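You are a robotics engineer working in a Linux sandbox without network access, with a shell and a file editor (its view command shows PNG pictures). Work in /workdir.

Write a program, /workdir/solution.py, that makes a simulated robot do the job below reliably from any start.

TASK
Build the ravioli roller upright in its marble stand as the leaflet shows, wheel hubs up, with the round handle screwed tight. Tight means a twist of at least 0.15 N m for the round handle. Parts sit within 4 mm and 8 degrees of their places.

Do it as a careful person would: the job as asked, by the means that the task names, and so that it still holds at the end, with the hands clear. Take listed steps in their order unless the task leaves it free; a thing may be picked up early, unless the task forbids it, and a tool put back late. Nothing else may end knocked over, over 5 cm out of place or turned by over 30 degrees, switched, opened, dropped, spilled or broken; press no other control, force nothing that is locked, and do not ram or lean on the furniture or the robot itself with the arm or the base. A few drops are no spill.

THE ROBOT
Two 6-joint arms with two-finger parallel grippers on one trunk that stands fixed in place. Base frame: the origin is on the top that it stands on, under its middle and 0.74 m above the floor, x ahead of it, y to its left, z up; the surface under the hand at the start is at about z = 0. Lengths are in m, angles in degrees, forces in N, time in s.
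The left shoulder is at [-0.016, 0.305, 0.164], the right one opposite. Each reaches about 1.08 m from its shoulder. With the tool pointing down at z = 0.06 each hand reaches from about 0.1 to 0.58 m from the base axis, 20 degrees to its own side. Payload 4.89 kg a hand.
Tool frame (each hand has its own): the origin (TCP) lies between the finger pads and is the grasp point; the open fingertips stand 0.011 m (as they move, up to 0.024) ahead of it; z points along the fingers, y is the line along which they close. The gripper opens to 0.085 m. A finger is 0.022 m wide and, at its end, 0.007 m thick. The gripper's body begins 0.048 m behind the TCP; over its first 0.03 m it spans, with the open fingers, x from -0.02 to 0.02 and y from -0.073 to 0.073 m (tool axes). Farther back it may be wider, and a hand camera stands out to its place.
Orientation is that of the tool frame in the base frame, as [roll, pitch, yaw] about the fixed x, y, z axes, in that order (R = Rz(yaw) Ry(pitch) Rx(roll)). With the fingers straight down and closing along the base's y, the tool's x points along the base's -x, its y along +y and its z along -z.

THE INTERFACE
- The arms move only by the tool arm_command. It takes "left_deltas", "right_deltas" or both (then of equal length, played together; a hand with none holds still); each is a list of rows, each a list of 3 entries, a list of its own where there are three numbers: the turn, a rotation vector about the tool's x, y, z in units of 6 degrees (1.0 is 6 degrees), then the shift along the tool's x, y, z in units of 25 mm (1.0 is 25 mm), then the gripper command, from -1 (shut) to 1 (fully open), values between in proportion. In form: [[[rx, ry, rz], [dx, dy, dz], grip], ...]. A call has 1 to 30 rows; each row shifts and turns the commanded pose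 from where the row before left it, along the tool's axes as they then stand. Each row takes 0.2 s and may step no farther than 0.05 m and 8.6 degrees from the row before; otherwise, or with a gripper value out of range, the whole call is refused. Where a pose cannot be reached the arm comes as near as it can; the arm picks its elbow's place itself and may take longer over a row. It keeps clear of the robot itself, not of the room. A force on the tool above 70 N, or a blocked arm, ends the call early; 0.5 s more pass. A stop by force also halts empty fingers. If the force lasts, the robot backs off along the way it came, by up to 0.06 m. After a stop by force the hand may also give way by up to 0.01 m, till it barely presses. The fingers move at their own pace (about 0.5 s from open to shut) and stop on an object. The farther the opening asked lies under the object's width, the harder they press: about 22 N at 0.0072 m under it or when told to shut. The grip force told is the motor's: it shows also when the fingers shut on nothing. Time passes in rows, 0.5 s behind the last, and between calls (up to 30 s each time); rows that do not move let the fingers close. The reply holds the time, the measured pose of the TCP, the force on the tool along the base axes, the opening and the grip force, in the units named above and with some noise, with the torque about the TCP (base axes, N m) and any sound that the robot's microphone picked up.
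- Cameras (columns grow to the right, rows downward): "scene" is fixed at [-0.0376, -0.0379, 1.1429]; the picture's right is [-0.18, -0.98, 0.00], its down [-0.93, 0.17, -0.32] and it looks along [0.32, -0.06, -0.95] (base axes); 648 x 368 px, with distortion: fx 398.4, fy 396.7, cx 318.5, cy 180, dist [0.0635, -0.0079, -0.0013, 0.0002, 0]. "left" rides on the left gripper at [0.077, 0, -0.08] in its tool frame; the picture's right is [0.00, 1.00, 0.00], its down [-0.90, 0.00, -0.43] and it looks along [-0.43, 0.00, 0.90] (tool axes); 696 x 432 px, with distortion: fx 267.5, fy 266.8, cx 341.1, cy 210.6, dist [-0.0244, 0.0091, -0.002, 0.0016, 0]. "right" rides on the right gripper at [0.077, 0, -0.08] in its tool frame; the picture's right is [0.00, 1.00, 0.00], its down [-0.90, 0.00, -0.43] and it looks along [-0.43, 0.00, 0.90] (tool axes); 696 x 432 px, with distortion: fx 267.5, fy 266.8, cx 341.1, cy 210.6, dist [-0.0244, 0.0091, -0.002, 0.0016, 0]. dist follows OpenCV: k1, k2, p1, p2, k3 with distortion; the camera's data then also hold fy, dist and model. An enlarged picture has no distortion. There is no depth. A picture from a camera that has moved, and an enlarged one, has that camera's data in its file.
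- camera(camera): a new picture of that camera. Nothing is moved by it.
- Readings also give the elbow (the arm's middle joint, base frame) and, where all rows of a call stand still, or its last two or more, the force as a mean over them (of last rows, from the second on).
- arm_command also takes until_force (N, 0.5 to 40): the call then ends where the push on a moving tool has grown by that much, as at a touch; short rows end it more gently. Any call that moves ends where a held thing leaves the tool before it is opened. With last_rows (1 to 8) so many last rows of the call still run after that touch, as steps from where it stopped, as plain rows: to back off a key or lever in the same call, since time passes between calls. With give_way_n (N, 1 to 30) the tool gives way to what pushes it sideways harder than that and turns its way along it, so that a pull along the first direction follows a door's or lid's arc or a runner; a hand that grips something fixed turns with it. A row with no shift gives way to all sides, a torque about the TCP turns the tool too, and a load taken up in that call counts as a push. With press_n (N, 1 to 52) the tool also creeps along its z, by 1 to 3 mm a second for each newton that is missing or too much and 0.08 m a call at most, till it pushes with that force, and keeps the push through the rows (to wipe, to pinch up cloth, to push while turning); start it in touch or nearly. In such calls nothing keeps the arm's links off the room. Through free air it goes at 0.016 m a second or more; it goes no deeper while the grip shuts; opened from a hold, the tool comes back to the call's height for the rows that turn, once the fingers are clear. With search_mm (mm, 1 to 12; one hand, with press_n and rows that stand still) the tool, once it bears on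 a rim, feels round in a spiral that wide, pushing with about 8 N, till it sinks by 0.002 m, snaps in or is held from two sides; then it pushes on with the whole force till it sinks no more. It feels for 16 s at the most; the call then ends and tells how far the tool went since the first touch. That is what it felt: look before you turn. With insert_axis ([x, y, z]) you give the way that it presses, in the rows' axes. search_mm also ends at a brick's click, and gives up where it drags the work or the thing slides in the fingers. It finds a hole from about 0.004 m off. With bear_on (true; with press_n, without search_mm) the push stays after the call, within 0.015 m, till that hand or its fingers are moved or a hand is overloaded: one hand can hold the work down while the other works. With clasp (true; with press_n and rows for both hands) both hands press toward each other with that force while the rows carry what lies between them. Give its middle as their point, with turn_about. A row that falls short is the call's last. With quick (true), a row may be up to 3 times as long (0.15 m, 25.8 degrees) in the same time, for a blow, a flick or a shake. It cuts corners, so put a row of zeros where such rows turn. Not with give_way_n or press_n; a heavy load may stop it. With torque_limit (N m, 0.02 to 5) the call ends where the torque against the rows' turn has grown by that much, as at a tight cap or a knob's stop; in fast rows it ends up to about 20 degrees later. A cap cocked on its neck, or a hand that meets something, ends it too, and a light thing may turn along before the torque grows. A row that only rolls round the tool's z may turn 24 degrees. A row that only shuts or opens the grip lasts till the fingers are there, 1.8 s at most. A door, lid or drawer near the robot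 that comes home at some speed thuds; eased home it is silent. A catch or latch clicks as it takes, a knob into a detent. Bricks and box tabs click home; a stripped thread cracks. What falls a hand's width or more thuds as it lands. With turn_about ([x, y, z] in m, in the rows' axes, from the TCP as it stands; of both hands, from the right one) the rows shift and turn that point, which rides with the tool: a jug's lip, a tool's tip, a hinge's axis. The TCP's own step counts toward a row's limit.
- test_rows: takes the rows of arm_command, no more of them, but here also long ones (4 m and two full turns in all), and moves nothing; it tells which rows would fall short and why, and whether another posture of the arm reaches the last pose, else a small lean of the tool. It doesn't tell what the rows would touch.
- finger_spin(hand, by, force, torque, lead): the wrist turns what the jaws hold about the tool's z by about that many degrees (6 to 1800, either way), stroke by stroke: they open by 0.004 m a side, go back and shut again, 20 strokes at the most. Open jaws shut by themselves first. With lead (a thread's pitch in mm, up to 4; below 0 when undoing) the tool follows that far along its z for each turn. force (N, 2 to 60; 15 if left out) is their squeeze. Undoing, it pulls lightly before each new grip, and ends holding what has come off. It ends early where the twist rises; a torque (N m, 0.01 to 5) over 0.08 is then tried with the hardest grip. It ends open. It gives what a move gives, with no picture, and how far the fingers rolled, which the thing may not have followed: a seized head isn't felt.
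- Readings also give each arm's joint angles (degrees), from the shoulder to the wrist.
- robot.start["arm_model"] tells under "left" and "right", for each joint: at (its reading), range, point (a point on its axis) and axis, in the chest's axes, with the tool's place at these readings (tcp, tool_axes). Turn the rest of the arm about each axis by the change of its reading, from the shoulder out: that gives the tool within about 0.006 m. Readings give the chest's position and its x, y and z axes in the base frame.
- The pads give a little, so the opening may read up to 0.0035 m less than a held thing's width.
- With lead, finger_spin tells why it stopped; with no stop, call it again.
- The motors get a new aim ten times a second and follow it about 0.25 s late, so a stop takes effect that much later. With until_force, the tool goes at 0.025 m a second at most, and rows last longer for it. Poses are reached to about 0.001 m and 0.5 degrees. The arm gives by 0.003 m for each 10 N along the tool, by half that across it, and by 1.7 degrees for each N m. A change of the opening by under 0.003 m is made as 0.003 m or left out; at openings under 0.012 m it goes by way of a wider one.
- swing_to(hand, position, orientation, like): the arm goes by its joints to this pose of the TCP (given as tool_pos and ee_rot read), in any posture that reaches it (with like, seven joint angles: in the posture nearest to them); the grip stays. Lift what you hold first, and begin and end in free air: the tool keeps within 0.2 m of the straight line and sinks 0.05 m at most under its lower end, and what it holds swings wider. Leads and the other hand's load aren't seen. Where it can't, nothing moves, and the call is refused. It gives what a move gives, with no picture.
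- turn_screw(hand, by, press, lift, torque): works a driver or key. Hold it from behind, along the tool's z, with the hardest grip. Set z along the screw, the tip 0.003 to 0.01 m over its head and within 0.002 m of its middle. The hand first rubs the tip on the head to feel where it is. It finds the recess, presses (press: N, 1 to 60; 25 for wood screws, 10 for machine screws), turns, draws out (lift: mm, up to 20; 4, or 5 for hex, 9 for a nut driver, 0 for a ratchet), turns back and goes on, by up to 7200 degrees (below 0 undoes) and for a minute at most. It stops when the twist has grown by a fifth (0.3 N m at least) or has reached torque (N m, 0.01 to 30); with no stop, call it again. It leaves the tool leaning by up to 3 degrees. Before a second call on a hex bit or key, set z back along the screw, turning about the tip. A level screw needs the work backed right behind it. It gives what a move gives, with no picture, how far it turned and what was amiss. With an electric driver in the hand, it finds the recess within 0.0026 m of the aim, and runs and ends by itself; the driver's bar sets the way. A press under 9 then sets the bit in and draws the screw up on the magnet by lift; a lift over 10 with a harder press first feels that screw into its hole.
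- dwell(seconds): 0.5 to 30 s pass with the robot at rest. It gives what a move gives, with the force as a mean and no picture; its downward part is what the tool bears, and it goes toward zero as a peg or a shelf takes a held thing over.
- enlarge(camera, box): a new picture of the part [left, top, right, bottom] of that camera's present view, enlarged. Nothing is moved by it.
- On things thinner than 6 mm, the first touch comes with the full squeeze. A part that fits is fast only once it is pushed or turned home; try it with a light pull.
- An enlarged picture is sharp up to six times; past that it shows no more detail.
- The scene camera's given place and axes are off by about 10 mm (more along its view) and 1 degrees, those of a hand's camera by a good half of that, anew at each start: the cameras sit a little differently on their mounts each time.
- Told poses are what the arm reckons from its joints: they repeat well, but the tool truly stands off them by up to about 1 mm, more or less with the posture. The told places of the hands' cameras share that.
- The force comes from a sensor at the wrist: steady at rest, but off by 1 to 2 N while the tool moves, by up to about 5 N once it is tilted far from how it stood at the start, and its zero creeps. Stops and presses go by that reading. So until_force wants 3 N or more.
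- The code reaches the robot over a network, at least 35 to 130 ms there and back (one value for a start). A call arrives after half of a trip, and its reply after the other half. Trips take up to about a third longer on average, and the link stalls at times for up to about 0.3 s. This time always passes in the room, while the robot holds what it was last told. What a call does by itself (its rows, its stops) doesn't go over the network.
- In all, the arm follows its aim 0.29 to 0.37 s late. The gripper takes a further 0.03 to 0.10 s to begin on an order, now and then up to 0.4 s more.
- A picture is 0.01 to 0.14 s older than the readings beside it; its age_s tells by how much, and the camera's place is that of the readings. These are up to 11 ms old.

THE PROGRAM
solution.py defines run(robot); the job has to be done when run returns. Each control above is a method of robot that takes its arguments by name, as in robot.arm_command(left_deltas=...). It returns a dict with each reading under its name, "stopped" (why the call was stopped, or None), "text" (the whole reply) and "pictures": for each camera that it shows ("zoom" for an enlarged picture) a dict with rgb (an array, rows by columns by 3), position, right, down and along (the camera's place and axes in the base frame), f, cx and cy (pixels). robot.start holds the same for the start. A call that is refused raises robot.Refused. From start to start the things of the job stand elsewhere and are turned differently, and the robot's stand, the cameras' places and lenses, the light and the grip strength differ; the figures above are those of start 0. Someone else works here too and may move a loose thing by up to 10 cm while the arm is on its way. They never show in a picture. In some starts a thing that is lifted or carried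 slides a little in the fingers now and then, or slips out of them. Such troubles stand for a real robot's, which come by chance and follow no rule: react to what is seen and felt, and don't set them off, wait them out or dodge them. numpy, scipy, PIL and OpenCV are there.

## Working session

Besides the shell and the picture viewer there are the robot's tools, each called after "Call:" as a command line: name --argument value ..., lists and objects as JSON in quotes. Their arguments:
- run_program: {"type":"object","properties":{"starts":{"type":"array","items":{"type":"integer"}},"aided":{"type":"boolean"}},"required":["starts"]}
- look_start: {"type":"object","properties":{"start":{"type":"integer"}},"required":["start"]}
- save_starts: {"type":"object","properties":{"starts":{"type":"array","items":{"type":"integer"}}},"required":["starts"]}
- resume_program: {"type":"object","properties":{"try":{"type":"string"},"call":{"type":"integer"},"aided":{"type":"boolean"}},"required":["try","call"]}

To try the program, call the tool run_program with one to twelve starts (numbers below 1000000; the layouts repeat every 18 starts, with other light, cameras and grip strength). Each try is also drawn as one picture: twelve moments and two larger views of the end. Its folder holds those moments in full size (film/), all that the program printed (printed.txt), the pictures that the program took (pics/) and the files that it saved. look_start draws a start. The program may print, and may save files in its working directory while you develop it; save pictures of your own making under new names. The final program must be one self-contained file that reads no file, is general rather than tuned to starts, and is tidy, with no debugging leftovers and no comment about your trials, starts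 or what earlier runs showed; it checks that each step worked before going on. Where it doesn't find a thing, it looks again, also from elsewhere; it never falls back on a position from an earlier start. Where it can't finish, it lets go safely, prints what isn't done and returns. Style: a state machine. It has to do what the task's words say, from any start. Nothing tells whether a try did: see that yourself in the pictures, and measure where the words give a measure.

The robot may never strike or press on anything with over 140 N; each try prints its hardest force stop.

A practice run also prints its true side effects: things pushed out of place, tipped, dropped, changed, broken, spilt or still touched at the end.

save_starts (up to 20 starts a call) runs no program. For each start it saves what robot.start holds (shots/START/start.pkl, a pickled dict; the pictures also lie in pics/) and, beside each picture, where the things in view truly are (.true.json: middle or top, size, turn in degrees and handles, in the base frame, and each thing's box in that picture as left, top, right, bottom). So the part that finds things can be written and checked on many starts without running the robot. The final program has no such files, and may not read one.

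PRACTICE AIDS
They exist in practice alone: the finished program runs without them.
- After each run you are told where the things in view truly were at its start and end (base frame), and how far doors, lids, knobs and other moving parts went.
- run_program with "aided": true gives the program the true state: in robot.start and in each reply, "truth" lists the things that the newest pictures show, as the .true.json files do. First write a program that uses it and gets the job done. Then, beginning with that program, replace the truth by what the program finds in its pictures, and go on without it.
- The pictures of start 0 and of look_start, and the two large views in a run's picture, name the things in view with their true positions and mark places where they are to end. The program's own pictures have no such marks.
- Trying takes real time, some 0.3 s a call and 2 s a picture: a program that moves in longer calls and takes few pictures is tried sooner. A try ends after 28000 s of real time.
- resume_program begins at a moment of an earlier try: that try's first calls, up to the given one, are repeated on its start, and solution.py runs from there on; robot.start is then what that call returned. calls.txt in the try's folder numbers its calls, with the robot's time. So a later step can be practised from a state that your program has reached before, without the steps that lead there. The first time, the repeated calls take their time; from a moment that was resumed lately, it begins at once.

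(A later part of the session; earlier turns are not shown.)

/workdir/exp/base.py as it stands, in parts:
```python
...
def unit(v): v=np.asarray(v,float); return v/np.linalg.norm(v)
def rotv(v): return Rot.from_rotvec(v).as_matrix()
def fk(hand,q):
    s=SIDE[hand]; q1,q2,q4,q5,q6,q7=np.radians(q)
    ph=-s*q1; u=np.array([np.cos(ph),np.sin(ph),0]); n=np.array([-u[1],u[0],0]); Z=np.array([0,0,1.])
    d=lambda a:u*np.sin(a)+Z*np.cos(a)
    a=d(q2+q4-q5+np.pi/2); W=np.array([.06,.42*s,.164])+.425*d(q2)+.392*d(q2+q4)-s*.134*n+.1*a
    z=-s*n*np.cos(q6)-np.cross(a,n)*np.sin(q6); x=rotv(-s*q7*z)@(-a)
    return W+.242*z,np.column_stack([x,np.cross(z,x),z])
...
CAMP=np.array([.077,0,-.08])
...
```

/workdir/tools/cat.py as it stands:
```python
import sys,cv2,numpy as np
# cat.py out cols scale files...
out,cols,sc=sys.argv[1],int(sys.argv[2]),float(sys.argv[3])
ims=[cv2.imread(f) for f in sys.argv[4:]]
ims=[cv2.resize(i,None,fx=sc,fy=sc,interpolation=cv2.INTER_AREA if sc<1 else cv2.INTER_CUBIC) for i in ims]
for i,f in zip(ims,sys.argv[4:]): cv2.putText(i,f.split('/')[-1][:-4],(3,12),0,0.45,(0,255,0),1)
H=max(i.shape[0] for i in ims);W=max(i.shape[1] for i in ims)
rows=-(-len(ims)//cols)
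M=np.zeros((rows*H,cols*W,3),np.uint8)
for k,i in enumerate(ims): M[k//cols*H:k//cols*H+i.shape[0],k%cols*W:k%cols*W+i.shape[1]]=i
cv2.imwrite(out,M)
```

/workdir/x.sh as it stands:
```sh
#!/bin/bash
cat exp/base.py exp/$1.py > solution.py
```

Call:
run_program --starts '[9]' --aided true

```text
start 9: the program ran to its end; ended at 81 s after 70 calls; force stops 0; side effects: none; picture: runs/005_start9/film.png
truly, at the start (base frame, m): marble stand middle [0.295, -0.1, 0.032], turned -90.0 degrees; axle middle [0.45, -0.22, 0.023], turned 83.0 degrees; fluted wheel middle [0.128, -0.126, 0.007], turned 104.0 degrees; long spacer middle [0.176, -0.267, 0.012], turned -92.0 degrees; fluted wheel middle [0.237, 0.114, 0.019], turned -81.0 degrees; short spacer middle [0.263, -0.216, 0.02], turned -162.0 degrees; fluted wheel middle [0.331, 0.068, 0.019], turned -56.0 degrees; short spacer middle [0.393, -0.113, 0.02], turned -154.0 degrees; fluted wheel middle [0.33, 0.154, 0.019], turned -39.0 degrees; long spacer middle [0.394, -0.247, 0.027], turned 34.0 degrees; fluted wheel middle [0.47, -0.002, 0.019], turned 65.0 degrees; round handle middle [0.36, -0.355, 0.047], turned -90.0 degrees; ravioli roller leaflet middle [0.63, 0.15, 0.133], turned -90.0 degrees; red tea towel middle [0.46, -0.623, 0.02], its own corners [[0.569, -0.547, 0.001], [0.517, -0.646, 0.001], [0.513, -0.658, 0.013], [0.374, -0.585, 0.006]], 22% lying open; green t-shirt middle [0.633, -0.24, 0.032], its own corners (two of the hem, then the upper outer ends) [[0.554, -0.245, 0.001], [0.626, -0.236, 0.001], [0.682, -0.339, 0.001], [0.578, -0.164, 0.001]], the middle of its top edge [0.717, -0.263, 0.005], 21% lying open; ravioli roller board middle [0.355, -0.1, 0.012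], turned -90.0 degrees
truly, at the end (base frame, m): marble stand middle [0.295, -0.1, 0.032], turned -90.0 degrees; axle middle [0.45, -0.22, 0.023], turned 83.0 degrees; fluted wheel middle [0.128, -0.126, 0.007], turned 104.0 degrees; long spacer middle [0.176, -0.267, 0.012], turned -92.0 degrees; fluted wheel middle [0.237, 0.114, 0.019], turned -81.0 degrees; short spacer middle [0.263, -0.216, 0.02], turned -162.0 degrees; fluted wheel middle [0.331, 0.068, 0.019], turned -56.0 degrees; short spacer middle [0.393, -0.113, 0.02], turned -154.0 degrees; fluted wheel middle [0.33, 0.154, 0.019], turned -39.0 degrees; long spacer middle [0.394, -0.247, 0.027], turned 34.0 degrees; fluted wheel middle [0.47, -0.002, 0.019], turned 65.0 degrees; round handle middle [0.36, -0.355, 0.047], turned -90.0 degrees; ravioli roller board middle [0.355, -0.1, 0.012], turned -90.0 degrees; green t-shirt middle [0.633, -0.24, 0.032], its own corners (two of the hem, then the upper outer ends) [[0.554, -0.245, 0.001], [0.626, -0.236, 0.001], [0.682, -0.339, 0.001], [0.578, -0.164, 0.001]], the middle of its top edge [0.717, -0.263, 0.005], 21% lying open; ravioli roller leaflet middle [0.63, 0.15, 0.133], turned -90.0 degrees
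}
0.15908408164978027 {'stopped': None, 'text': 'every row is in reach', 'every row is in reach': '', 'truth': [{'name': 'marble stand', 'centre': [0.295, -0.1, 0.032], 'size': [0.136, 0.136, 0.04], 'yaw': -90.0, 'tilt': 0, 'foot_top_z': [0.012, 0.052]}, {'name': 'axle', 'centre': [0.45, -0.22, 0.023], 'size': [0.022, 0.022, 0.24], 'yaw': 83.0, 'tilt': 90, 'foot_top_z': [0.012, 0.034]}, {'name': 'fluted wheel', 'centre': [0.128, -0.126, 0.007], 'size': [0.056, 0.056, 0.013], 'yaw': 104.0, 'tilt': 0, 'foot_top_z': [0.0, 0.013]}, {'name': 'long spacer', 'centre': [0.176, -0.267, 0.012], 'size': [0.025, 0.025, 0.03], 'yaw': -92.0, 'tilt': 90, 'foot_top_z': [-0.005, 0.028]}, {'name': 'fluted wheel', 'centre': [0.237, 0.114, 0.019], 'size': [0.056, 0.056, 0.013], 'yaw': -81.0, 'tilt': 0, 'foot_top_z': [0.012, 0.025]}, {'name': 'short spacer', 'centre': [0.263, -0.216, 0.02], 'size': [0.025, 0.025, 0.016], 'yaw': -162.0, 'tilt': 0, 'foot_top_z': [0.012, 0.028]}, {'name': 'fluted wheel', 'centre': [0.331, 0.068, 0.019], 'size': [0.056, 0.056, 0.013], 'yaw': -56.0, 'tilt': 0, 'foot_top_z': [0.012, 0.025]}, {'name': 'short spacer', 'centre': [0.393, -0.113, 0.02], 'size': [0.025, 0.025, 0.016], 'yaw': -154.0, 'tilt': 0, 'foot_top_z': [0.012, 0.028]}, {'name': 'fluted wheel', 'centre': [0.33, 0.154, 0.019], 'size': [0.056, 0.056, 0.013], 'yaw': -39.0, 'tilt': 0, 'foot_top_z': [0.012, 0.025]}, {'name': 'long spacer', 'centre': [0.394, -0.247, 0.027], 'size': [0.025, 0.025, 0.03], 'yaw': 34.0, 'tilt': 0, 'foot_top_z': [0.012, 0.042]}, {'name': 'fluted wheel', 'centre': [0.47, -0.002, 0.019], 'size': [0.056, 0.056, 0.013], 'yaw': 65.0, 'tilt': 0, 'foot_top_z': [0.012, 0.025]}, {'name': 'round handle', 'centre': [0.36, -0.355, 0.047], 'size': [0.026, 0.026, 0.07], 'yaw': -90.0, 'tilt':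 0, 'foot_top_z': [0.012, 0.082]}, {'name': 'ravioli roller board', 'centre': [0.355, -0.1, 0.012], 'size': [0.62, 0.3, 0.023], 'yaw': -90.0, 'tilt': 0, 'foot_top_z': [0.0, 0.023]}, {'name': 'green t-shirt', 'centre': [0.633, -0.24, 0.032], 'corners': [[0.532, -0.189, 0.004], [0.681, -0.358, 0.008], [0.732, -0.285, 0.002], [0.562, -0.141, 0.004]], 'top_z': 0.111, 'own_corners': [[0.554, -0.245, 0.001], [0.626, -0.236, 0.001], [0.682, -0.339, 0.001], [0.578, -0.164, 0.001]], 'lies_open': 0.21, 'neck': [0.717, -0.263, 0.005]}, {'name': 'ravioli roller leaflet', 'centre': [0.63, 0.15, 0.133], 'size': [0.42, 0.193, 0.265], 'yaw': -90.0, 'tilt': 0, 'foot_top_z': [0.0, 0.265]}], 'pictures': {}}
```

```bash
cd /workdir/runs/005_start9; cut -c1-330 printed.txt | grep -v joint | head -40; cd /workdir; python - <<'E'
import sys; sys.path.insert(0,'exp')
from base import *
L=pickle.load(open('runs/005_start9/log.pkl','rb'))
for i,p in enumerate(L[:8]):
    st=p['state']; P=np.array(st['left_tool_pos']);R=Rot.from_euler('xyz',st['left_ee_rot'],degrees=True).as_matrix()
    im=p['rgb'][:,:,::-1].copy(); M=np.array([p['right'],p['down'],p['along']])
    def pr(X):
        v=M@(P+R@np.array(X)-p['position']); return (int(p['cx']+p['f']*v[0]/v[2]),int(p['cy']+p['f']*v[1]/v[2]))
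    ax=0 if i<2 else 1
    for a in np.arange(-.12,.121,.02):
        for z in np.arange(-.2,.041,.02):
            X=[0,0,z];X[ax]=a
            cv2.circle(im,pr(X),1,(0,0,255) if abs(a)<1e-6 or abs(z)<1e-6 else (0,255,255),-1)
    cv2.imwrite(f'v/g{i}.png',im)
for p in L[8:]:
    st=p['state'];h=p['cam']; P=np.array(st[h+'_tool_pos']);R=Rot.from_euler('xyz',st[h+'_ee_rot'],degrees=True).as_matrix()
    q=np.array(st[h+'_joint angles'])[[0,1,3,4,5,6]]; pf,Rf=fk(h,q)
    print((R.T@(p['position']-P)*1000).round(1),(R.T@p['along']).round(4),(R.T@p['right']).round(4),(Rf.T@(p['position']-pf)*1000).round(1))
E
python tools/cat.py v/a.png 2 1 v/g0.png v/g2.png v/g1.png v/g3.png v/g4.png v/g6.png
```

```text
grip 0.02 0.0204 0.0
grip 0.085 0.0852 0.1
grip 0.056 0.0559 0.1
grip 0.035 0.0352 0.0
grip 0.02 0.0204 0.1
grip 0 0.0 21.4
grip 0.085 0.0852 0.0
settle [0.  0.1 0.1]

settle [-0.1  0.   0.2]

settle [0. 0. 0.]

settle [-0.1  0.  -0.1]

settle [-0.1  0.   0.1]

settle [0.1 0.1 0.2]

settle [ 0.3 -0.2  0.1]

settle [0. 0. 0.]

settle [-0.1  0.  -0.3]

settle [0.  0.  0.1]

settle [-0.1 -0.3  0.2]
settle [-0.2  0.  -0.1]

settle [-0.2  0.   0.1]

settle [ 0.2  0.1 -0.1]

dict_keys(['stopped', 'text', 'taken', 'truth', 'pictures']) taken
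0.2061777114868164 {'stopped': None, 'text': 'every row is in reach', 'every row is in reach': '', 'truth': [{'name': 'marble stand', 'centre': [0.295, -0.1, 0.032], 'size': [0.136, 0.136, 0.04], 'yaw': -90.0, 'tilt': 0, 'foot_top_z': [0.012, 0.052]}, {'name': 'axle', 'centre': [0.45, -0.22, 0.023], 'size': [0.022, 0.022, 0.24],
0.15908408164978027 {'stopped': None, 'text': 'every row is in reach', 'every row is in reach': '', 'truth': [{'name': 'marble stand', 'centre': [0.295, -0.1, 0.032], 'size': [0.136, 0.136, 0.04], 'yaw': -90.0, 'tilt': 0, 'foot_top_z': [0.012, 0.052]}, {'name': 'axle', 'centre': [0.45, -0.22, 0.023], 'size': [0.022, 0.022, 0.24]
[ 76.8   0.7 -79.5] [-4.313e-01  6.000e-04  9.023e-01] [-0.0025  1.     -0.0019] [ 76.4   0.8 -79.5]
[ 76.2   0.9 -79.9] [-4.309e-01 -6.000e-04  9.024e-01] [-1.8e-03  1.0e+00 -3.0e-04] [ 76.2   0.4 -79.5]
[ 75.9   0.7 -79.8] [-4.301e-01  5.000e-04  9.028e-01] [-0.0023  1.     -0.0016] [ 75.8   0.8 -80. ]
[ 75.9  -0.2 -79.7] [-4.309e-01 -6.000e-04  9.024e-01] [-1.7e-03  1.0e+00 -2.0e-04] [ 76.1  -0.2 -80.4]
[ 76.4  -0.7 -79.8] [-4.301e-01 -5.000e-04  9.028e-01] [-2.3e-03  1.0e+00 -5.0e-04] [ 76.4  -0.5 -79.4]
[ 77.1  -0.9 -79.3] [-0.429  -0.001   0.9033] [-1.7e-03  1.0e+00  3.0e-04] [ 77.2  -0.8 -79.4]
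[ 76.7  -1.  -79.5] [-4.296e-01 -5.000e-04  9.031e-01] [-1.8e-03  1.0e+00 -4.0e-04] [ 76.7  -0.7 -78.8]
[ 76.3  -0.7 -79.3] [-0.4307 -0.0011  0.9026] [-9.e-04  1.e+00  8.e-04] [ 76.   -0.6 -79.2]
[ 76.4   0.6 -79.4] [-4.309e-01 -3.000e-04  9.024e-01] [-1.4e-03  1.0e+00 -1.0e-04] [ 76.1   0.8 -80. ]
[ 76.8   0.5 -79.3] [-4.310e-01 -4.000e-04  9.024e-01] [-1.3e-03  1.0e+00 -2.0e-04] [ 76.5   0.6 -79.5]
[ 77.1   0.7 -79.5] [-4.304e-01  6.000e-04  9.027e-01] [-0.0015  1.     -0.0014] [ 76.9   1.2 -79. ]
[ 76.4   1.  -79.8] [-4.304e-01  8.000e-04  9.026e-01] [-0.0018  1.     -0.0017] [ 76.3   1.  -79.8]
[ 76.3   0.2 -80. ] [-0.4314  0.0011  0.9021] [-0.001   1.     -0.0016] [ 75.9   0.3 -79.9]
[ 75.9  -0.2 -79.7] [-4.303e-01 -9.000e-04  9.027e-01] [-1.9e-03  1.0e+00  1.0e-04] [ 76.   -0.1 -79.5]
```

View /workdir/v/a.png

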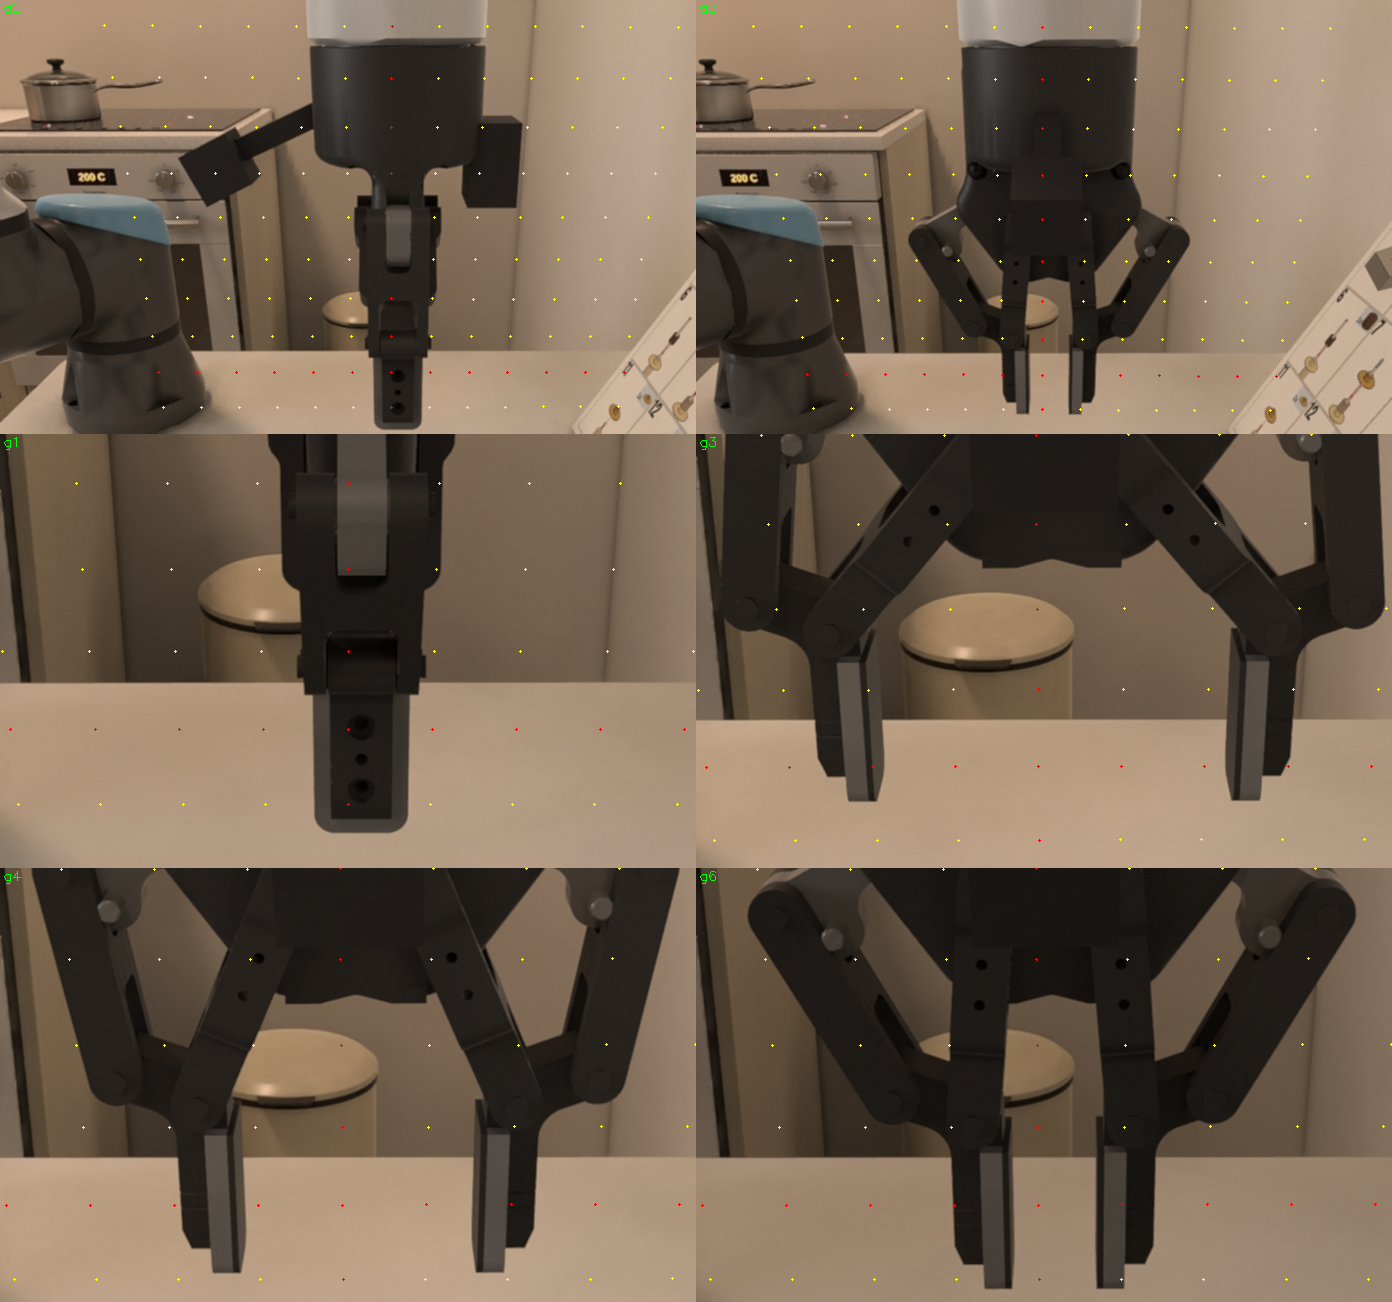

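```bash
cd /workdir
python - <<'E'
import sys; sys.path.insert(0,'exp')
from base import *
from scipy.optimize import least_squares
L=pickle.load(open('runs/004_start12/log.pkl','rb'))
def ray(p,u,v):
    d=p['along']+p['right']*(u-p['cx'])/p['f']+p['down']*(v-p['cy'])/p['f']; return p['position'],unit(d)
def tri(*o):
    A=0;b=0
    for i,u,v in o:
        c,d=ray(L[i],u,v); M=np.eye(3)-np.outer(d,d); A=A+M;b=b+M@c
    X=np.linalg.solve(A,b); return X.round(3)
print(tri((15,466,85),(16,326,104),(18,152,233)),tri((15,507,86),(16,345,85),(18,155,215)),tri((15,478,58),(16,292,66),(18,95,222)),tri((15,467,6),(16,250,36),(18,55,219)))
def onz(i,u,v,z=0):
    c,d=ray(L[i],u,v); return (c+d*(z-c[2])/d[2]).round(3)
print('base',onz(15,422,108),onz(15,483,112),onz(15,452,128),onz(0,392,50),onz(0,417,73))
# pole direction from planes
ns=[]
for i,a,b in ((15,(478,58),(493,0)),(16,(292,66),(268,0)),(18,(95,222),(0,150))):
    ns.append(unit(np.cross(ray(L[i],*a)[1],ray(L[i],*b)[1])))
print(np.linalg.svd(np.array(ns)))
print('leaflet foot',onz(18,357,252),onz(18,347,140),'wall',onz(18,440,250),onz(0,300,390),onz(0,400,387),'table back',onz(15,300,45))
# calibration
L=pickle.load(open('runs/005_start9/log.pkl','rb'))[8:]
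sift=cv2.SIFT_create(contrastThreshold=.02)
def K(p): return np.array([[p['f'],0,p['cx']],[0,p['f'],p['cy']],[0,0,1]])
def Hm(p,z): 
    M=np.array([p['right'],p['down'],p['along']]); return K(p)@M@np.column_stack([[1,0,0],[0,1,0],np.array([0,0,z])-p['position']])
S=np.array([[.00025,0,.295-.075],[0,.00025,-.1-.075],[0,0,1]])
ims=[cv2.warpPerspective(cv2.cvtColor(p['rgb'],cv2.COLOR_RGB2GRAY),Hm(p,.052)@S,(600,600),flags=cv2.INTER_LINEAR|cv2.WARP_INVERSE_MAP) for p in L]
m=np.zeros((600,600),np.uint8);m[60:540,60:540]=255;m[230:370,230:370]=0
F=[sift.detectAndCompute(i,m) for i in ims]
obs=[];G=np.array([[150,150],[450,150],[450,450],[150,450]],float)
for k,p in enumerate(L):
    ms=[a for a,b in cv2.BFMatcher().knnMatch(F[1][1],F[k][1],k=2) if a.distance<.75*b.distance]
    A=np.float32([F[1][0][a.queryIdx].pt for a in ms]);B=np.float32([F[k][0][a.trainIdx].pt for a in ms])
    H,inl=cv2.findHomography(A,B,cv2.RANSAC,1.5); print(inl.sum(),end=' ')
    obs.append(cv2.perspectiveTransform(G[None],Hm(p,.052)@S@H)[0])
X0=np.array([[*(S@[*g,1])[:2],.052] for g in G])
for mode in ('cam','tool'):
    def res(x):
        r=[];X=X0+x[6:18].reshape(4,3)
        for p,o in zip(L,obs):
            if mode=='cam': M=np.array([p['right'],p['down'],p['along']]);C=p['position']
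            else:
                st=p['state'];P=np.array(st['right_tool_pos']);R=Rot.from_euler('xyz',st['right_ee_rot'],degrees=True).as_matrix()
                C=P+R@CAMP; M=np.array([[0,1,0],[-.9026,0,-.4305],[-.4305,0,.9026]])@R.T
            v=((X-C)@M.T-x[:3])@rotv(x[3:6])
            r.append((v[:,:2]/v[:,2:]-(o-[p['cx'],p['cy']])/p['f'])*v[:,2:]*1000)
        return np.ravel(r)
    s=least_squares(res,np.zeros(18)); print('\n',mode,'rms0',res(np.zeros(18)).std(),'rms',s.fun.std(),(s.x[:3]*1000).round(1),np.degrees(s.x[3:6]).round(2),(s.x[6:].reshape(4,3)*1000).round(1).tolist())
    print(s.fun.reshape(-1,4,2).mean(1).round(2).tolist())
E
```

```text
[ 0.117 -0.057  0.153] [0.078 0.014 0.116] [-0.036  0.02   0.084] [-0.033 -0.03   0.152]
base [-0.003 -0.056  0.   ] [0.007 0.051 0.   ] [ 0.043 -0.01  -0.   ] [ 0.001 -0.055  0.   ] [ 0.044 -0.009 -0.   ]
SVDResult(U=array([[-0.57497048,  0.81810901,  0.01032508],
       [-0.57858747, -0.3976463 , -0.71211934],
       [-0.57848552, -0.41542156,  0.7019825 ]]), S=array([1.72487835, 0.15664796, 0.01600343]), Vh=array([[-0.46570811, -0.87086465, -0.15719643],
       [-0.85035873,  0.39122161,  0.35190295],
       [-0.2449612 ,  0.29755741, -0.92274243]]))
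leaflet foot [0.433 0.027 0.   ] [0.418 0.464 0.   ] wall [0.605 0.032 0.   ] [ 0.636 -0.226  0.   ] [ 0.63  -0.039  0.   ] table back [-0.177 -0.285  0.   ]
186 310 183 196 189 188 186 200 207 204 203 197 202 203 
 cam rms0 2.8813498337825054 rms 0.15013167893929397 [ 0.8  2.8 -1.4] [-0.45 -0.43  1.2 ] [[-1.9, -3.9, -0.6], [-1.1, -5.3, -0.6], [0.4, -4.7, -0.5], [-0.2, -3.0, -0.6]]
[[0.16, 0.14], [0.03, -0.2], [-0.26, 0.07], [-0.13, 0.06], [-0.07, 0.06], [0.06, 0.1], [0.18, -0.02], [0.19, -0.03], [-0.03, 0.08], [0.29, -0.08], [0.1, -0.11], [-0.35, -0.06], [-0.18, 0.0], [0.01, -0.0]]

 tool rms0 2.852730492753728 rms 0.13449128108999395 [ 0.8  3.2 -1.7] [-0.35 -0.42  0.04] [[-2.0, -4.3, 0.1], [-1.0, -4.1, 0.0], [-1.2, -3.4, 0.2], [-1.9, -3.4, 0.2]]
[[0.12, 0.11], [-0.07, 0.12], [0.18, -0.12], [0.01, 0.06], [0.07, 0.13], [-0.11, -0.05], [0.11, -0.18], [-0.34, -0.05], [0.15, 0.03], [-0.12, -0.07], [0.01, 0.15], [-0.1, -0.15], [0.19, -0.08], [-0.1, 0.1]]
```

```bash
cd /workdir; python - <<'E'
import sys; sys.path.insert(0,'exp')
from base import *
def ray(p,u,v):
    d=p['along']+p['right']*(u-p['cx'])/p['f']+p['down']*(v-p['cy'])/p['f']; return p['position'],unit(d)
S={s:pickle.load(open(f'shots/{s}/start.pkl','rb'))['pictures']['scene'] for s in range(18)}
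A=[];b=[]
for s,a,c in ((1,(532,168),(635,0)),(7,(349,265),(370,368)),(6,(402,262),(508,0)),(17,(374,249),(450,72)),(8,(255,270),(0,312)),(3,(255,322),(20,368))):
    n=unit(np.cross(ray(S[s],*a)[1],ray(S[s],*c)[1])); A.append(n); b.append(n@S[s]['position'])
A=np.array(A);b=np.array(b)
for z in (.1,.5,.9):
    x=np.linalg.lstsq(A[:,:2],b-A[:,2]*z,rcond=None); print(z,x[0],x[1])
L=pickle.load(open('runs/004_start12/log.pkl','rb'))
ims=[]
for p in (L[15],L[16],L[18],L[0]):
    im=p['rgb'][:,:,::-1].copy()
    def pr(X):
        v=np.array([p['right'],p['down'],p['along']])@(np.array(X)-p['position']); return (int(2*(p['cx']+p['f']*v[0]/v[2])),int(2*(p['cy']+p['f']*v[1]/v[2])))
    im=cv2.resize(im,None,fx=2,fy=2)
    for z in (0,.06):
        for a in np.arange(0,6.3,.2): cv2.circle(im,pr([.052*np.cos(a),.052*np.sin(a),z]),1,(0,0,255),-1)
    for z in (.075,.1):
        c=[pr([x,y,z]) for x,y in ((.075,.028),(.075,-.028),(-.1,-.028),(-.1,.028))]
        cv2.polylines(im,[np.array(c)],True,(0,255,0),1)
    u,v=pr([0,0,.06]); v=max(v,130); ims.append(im[v-130:v+130,max(u-170,0):max(u-170,0)+340])
cv2.imwrite('v/a.png',np.hstack(ims))
E
```

```text
0.1 [-0.00678881  0.00802108] [0.00234693]
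0.5 [-0.09585687  0.00779146] [0.00092984]
0.9 [-0.18492493  0.00756185] [0.00084213]
```

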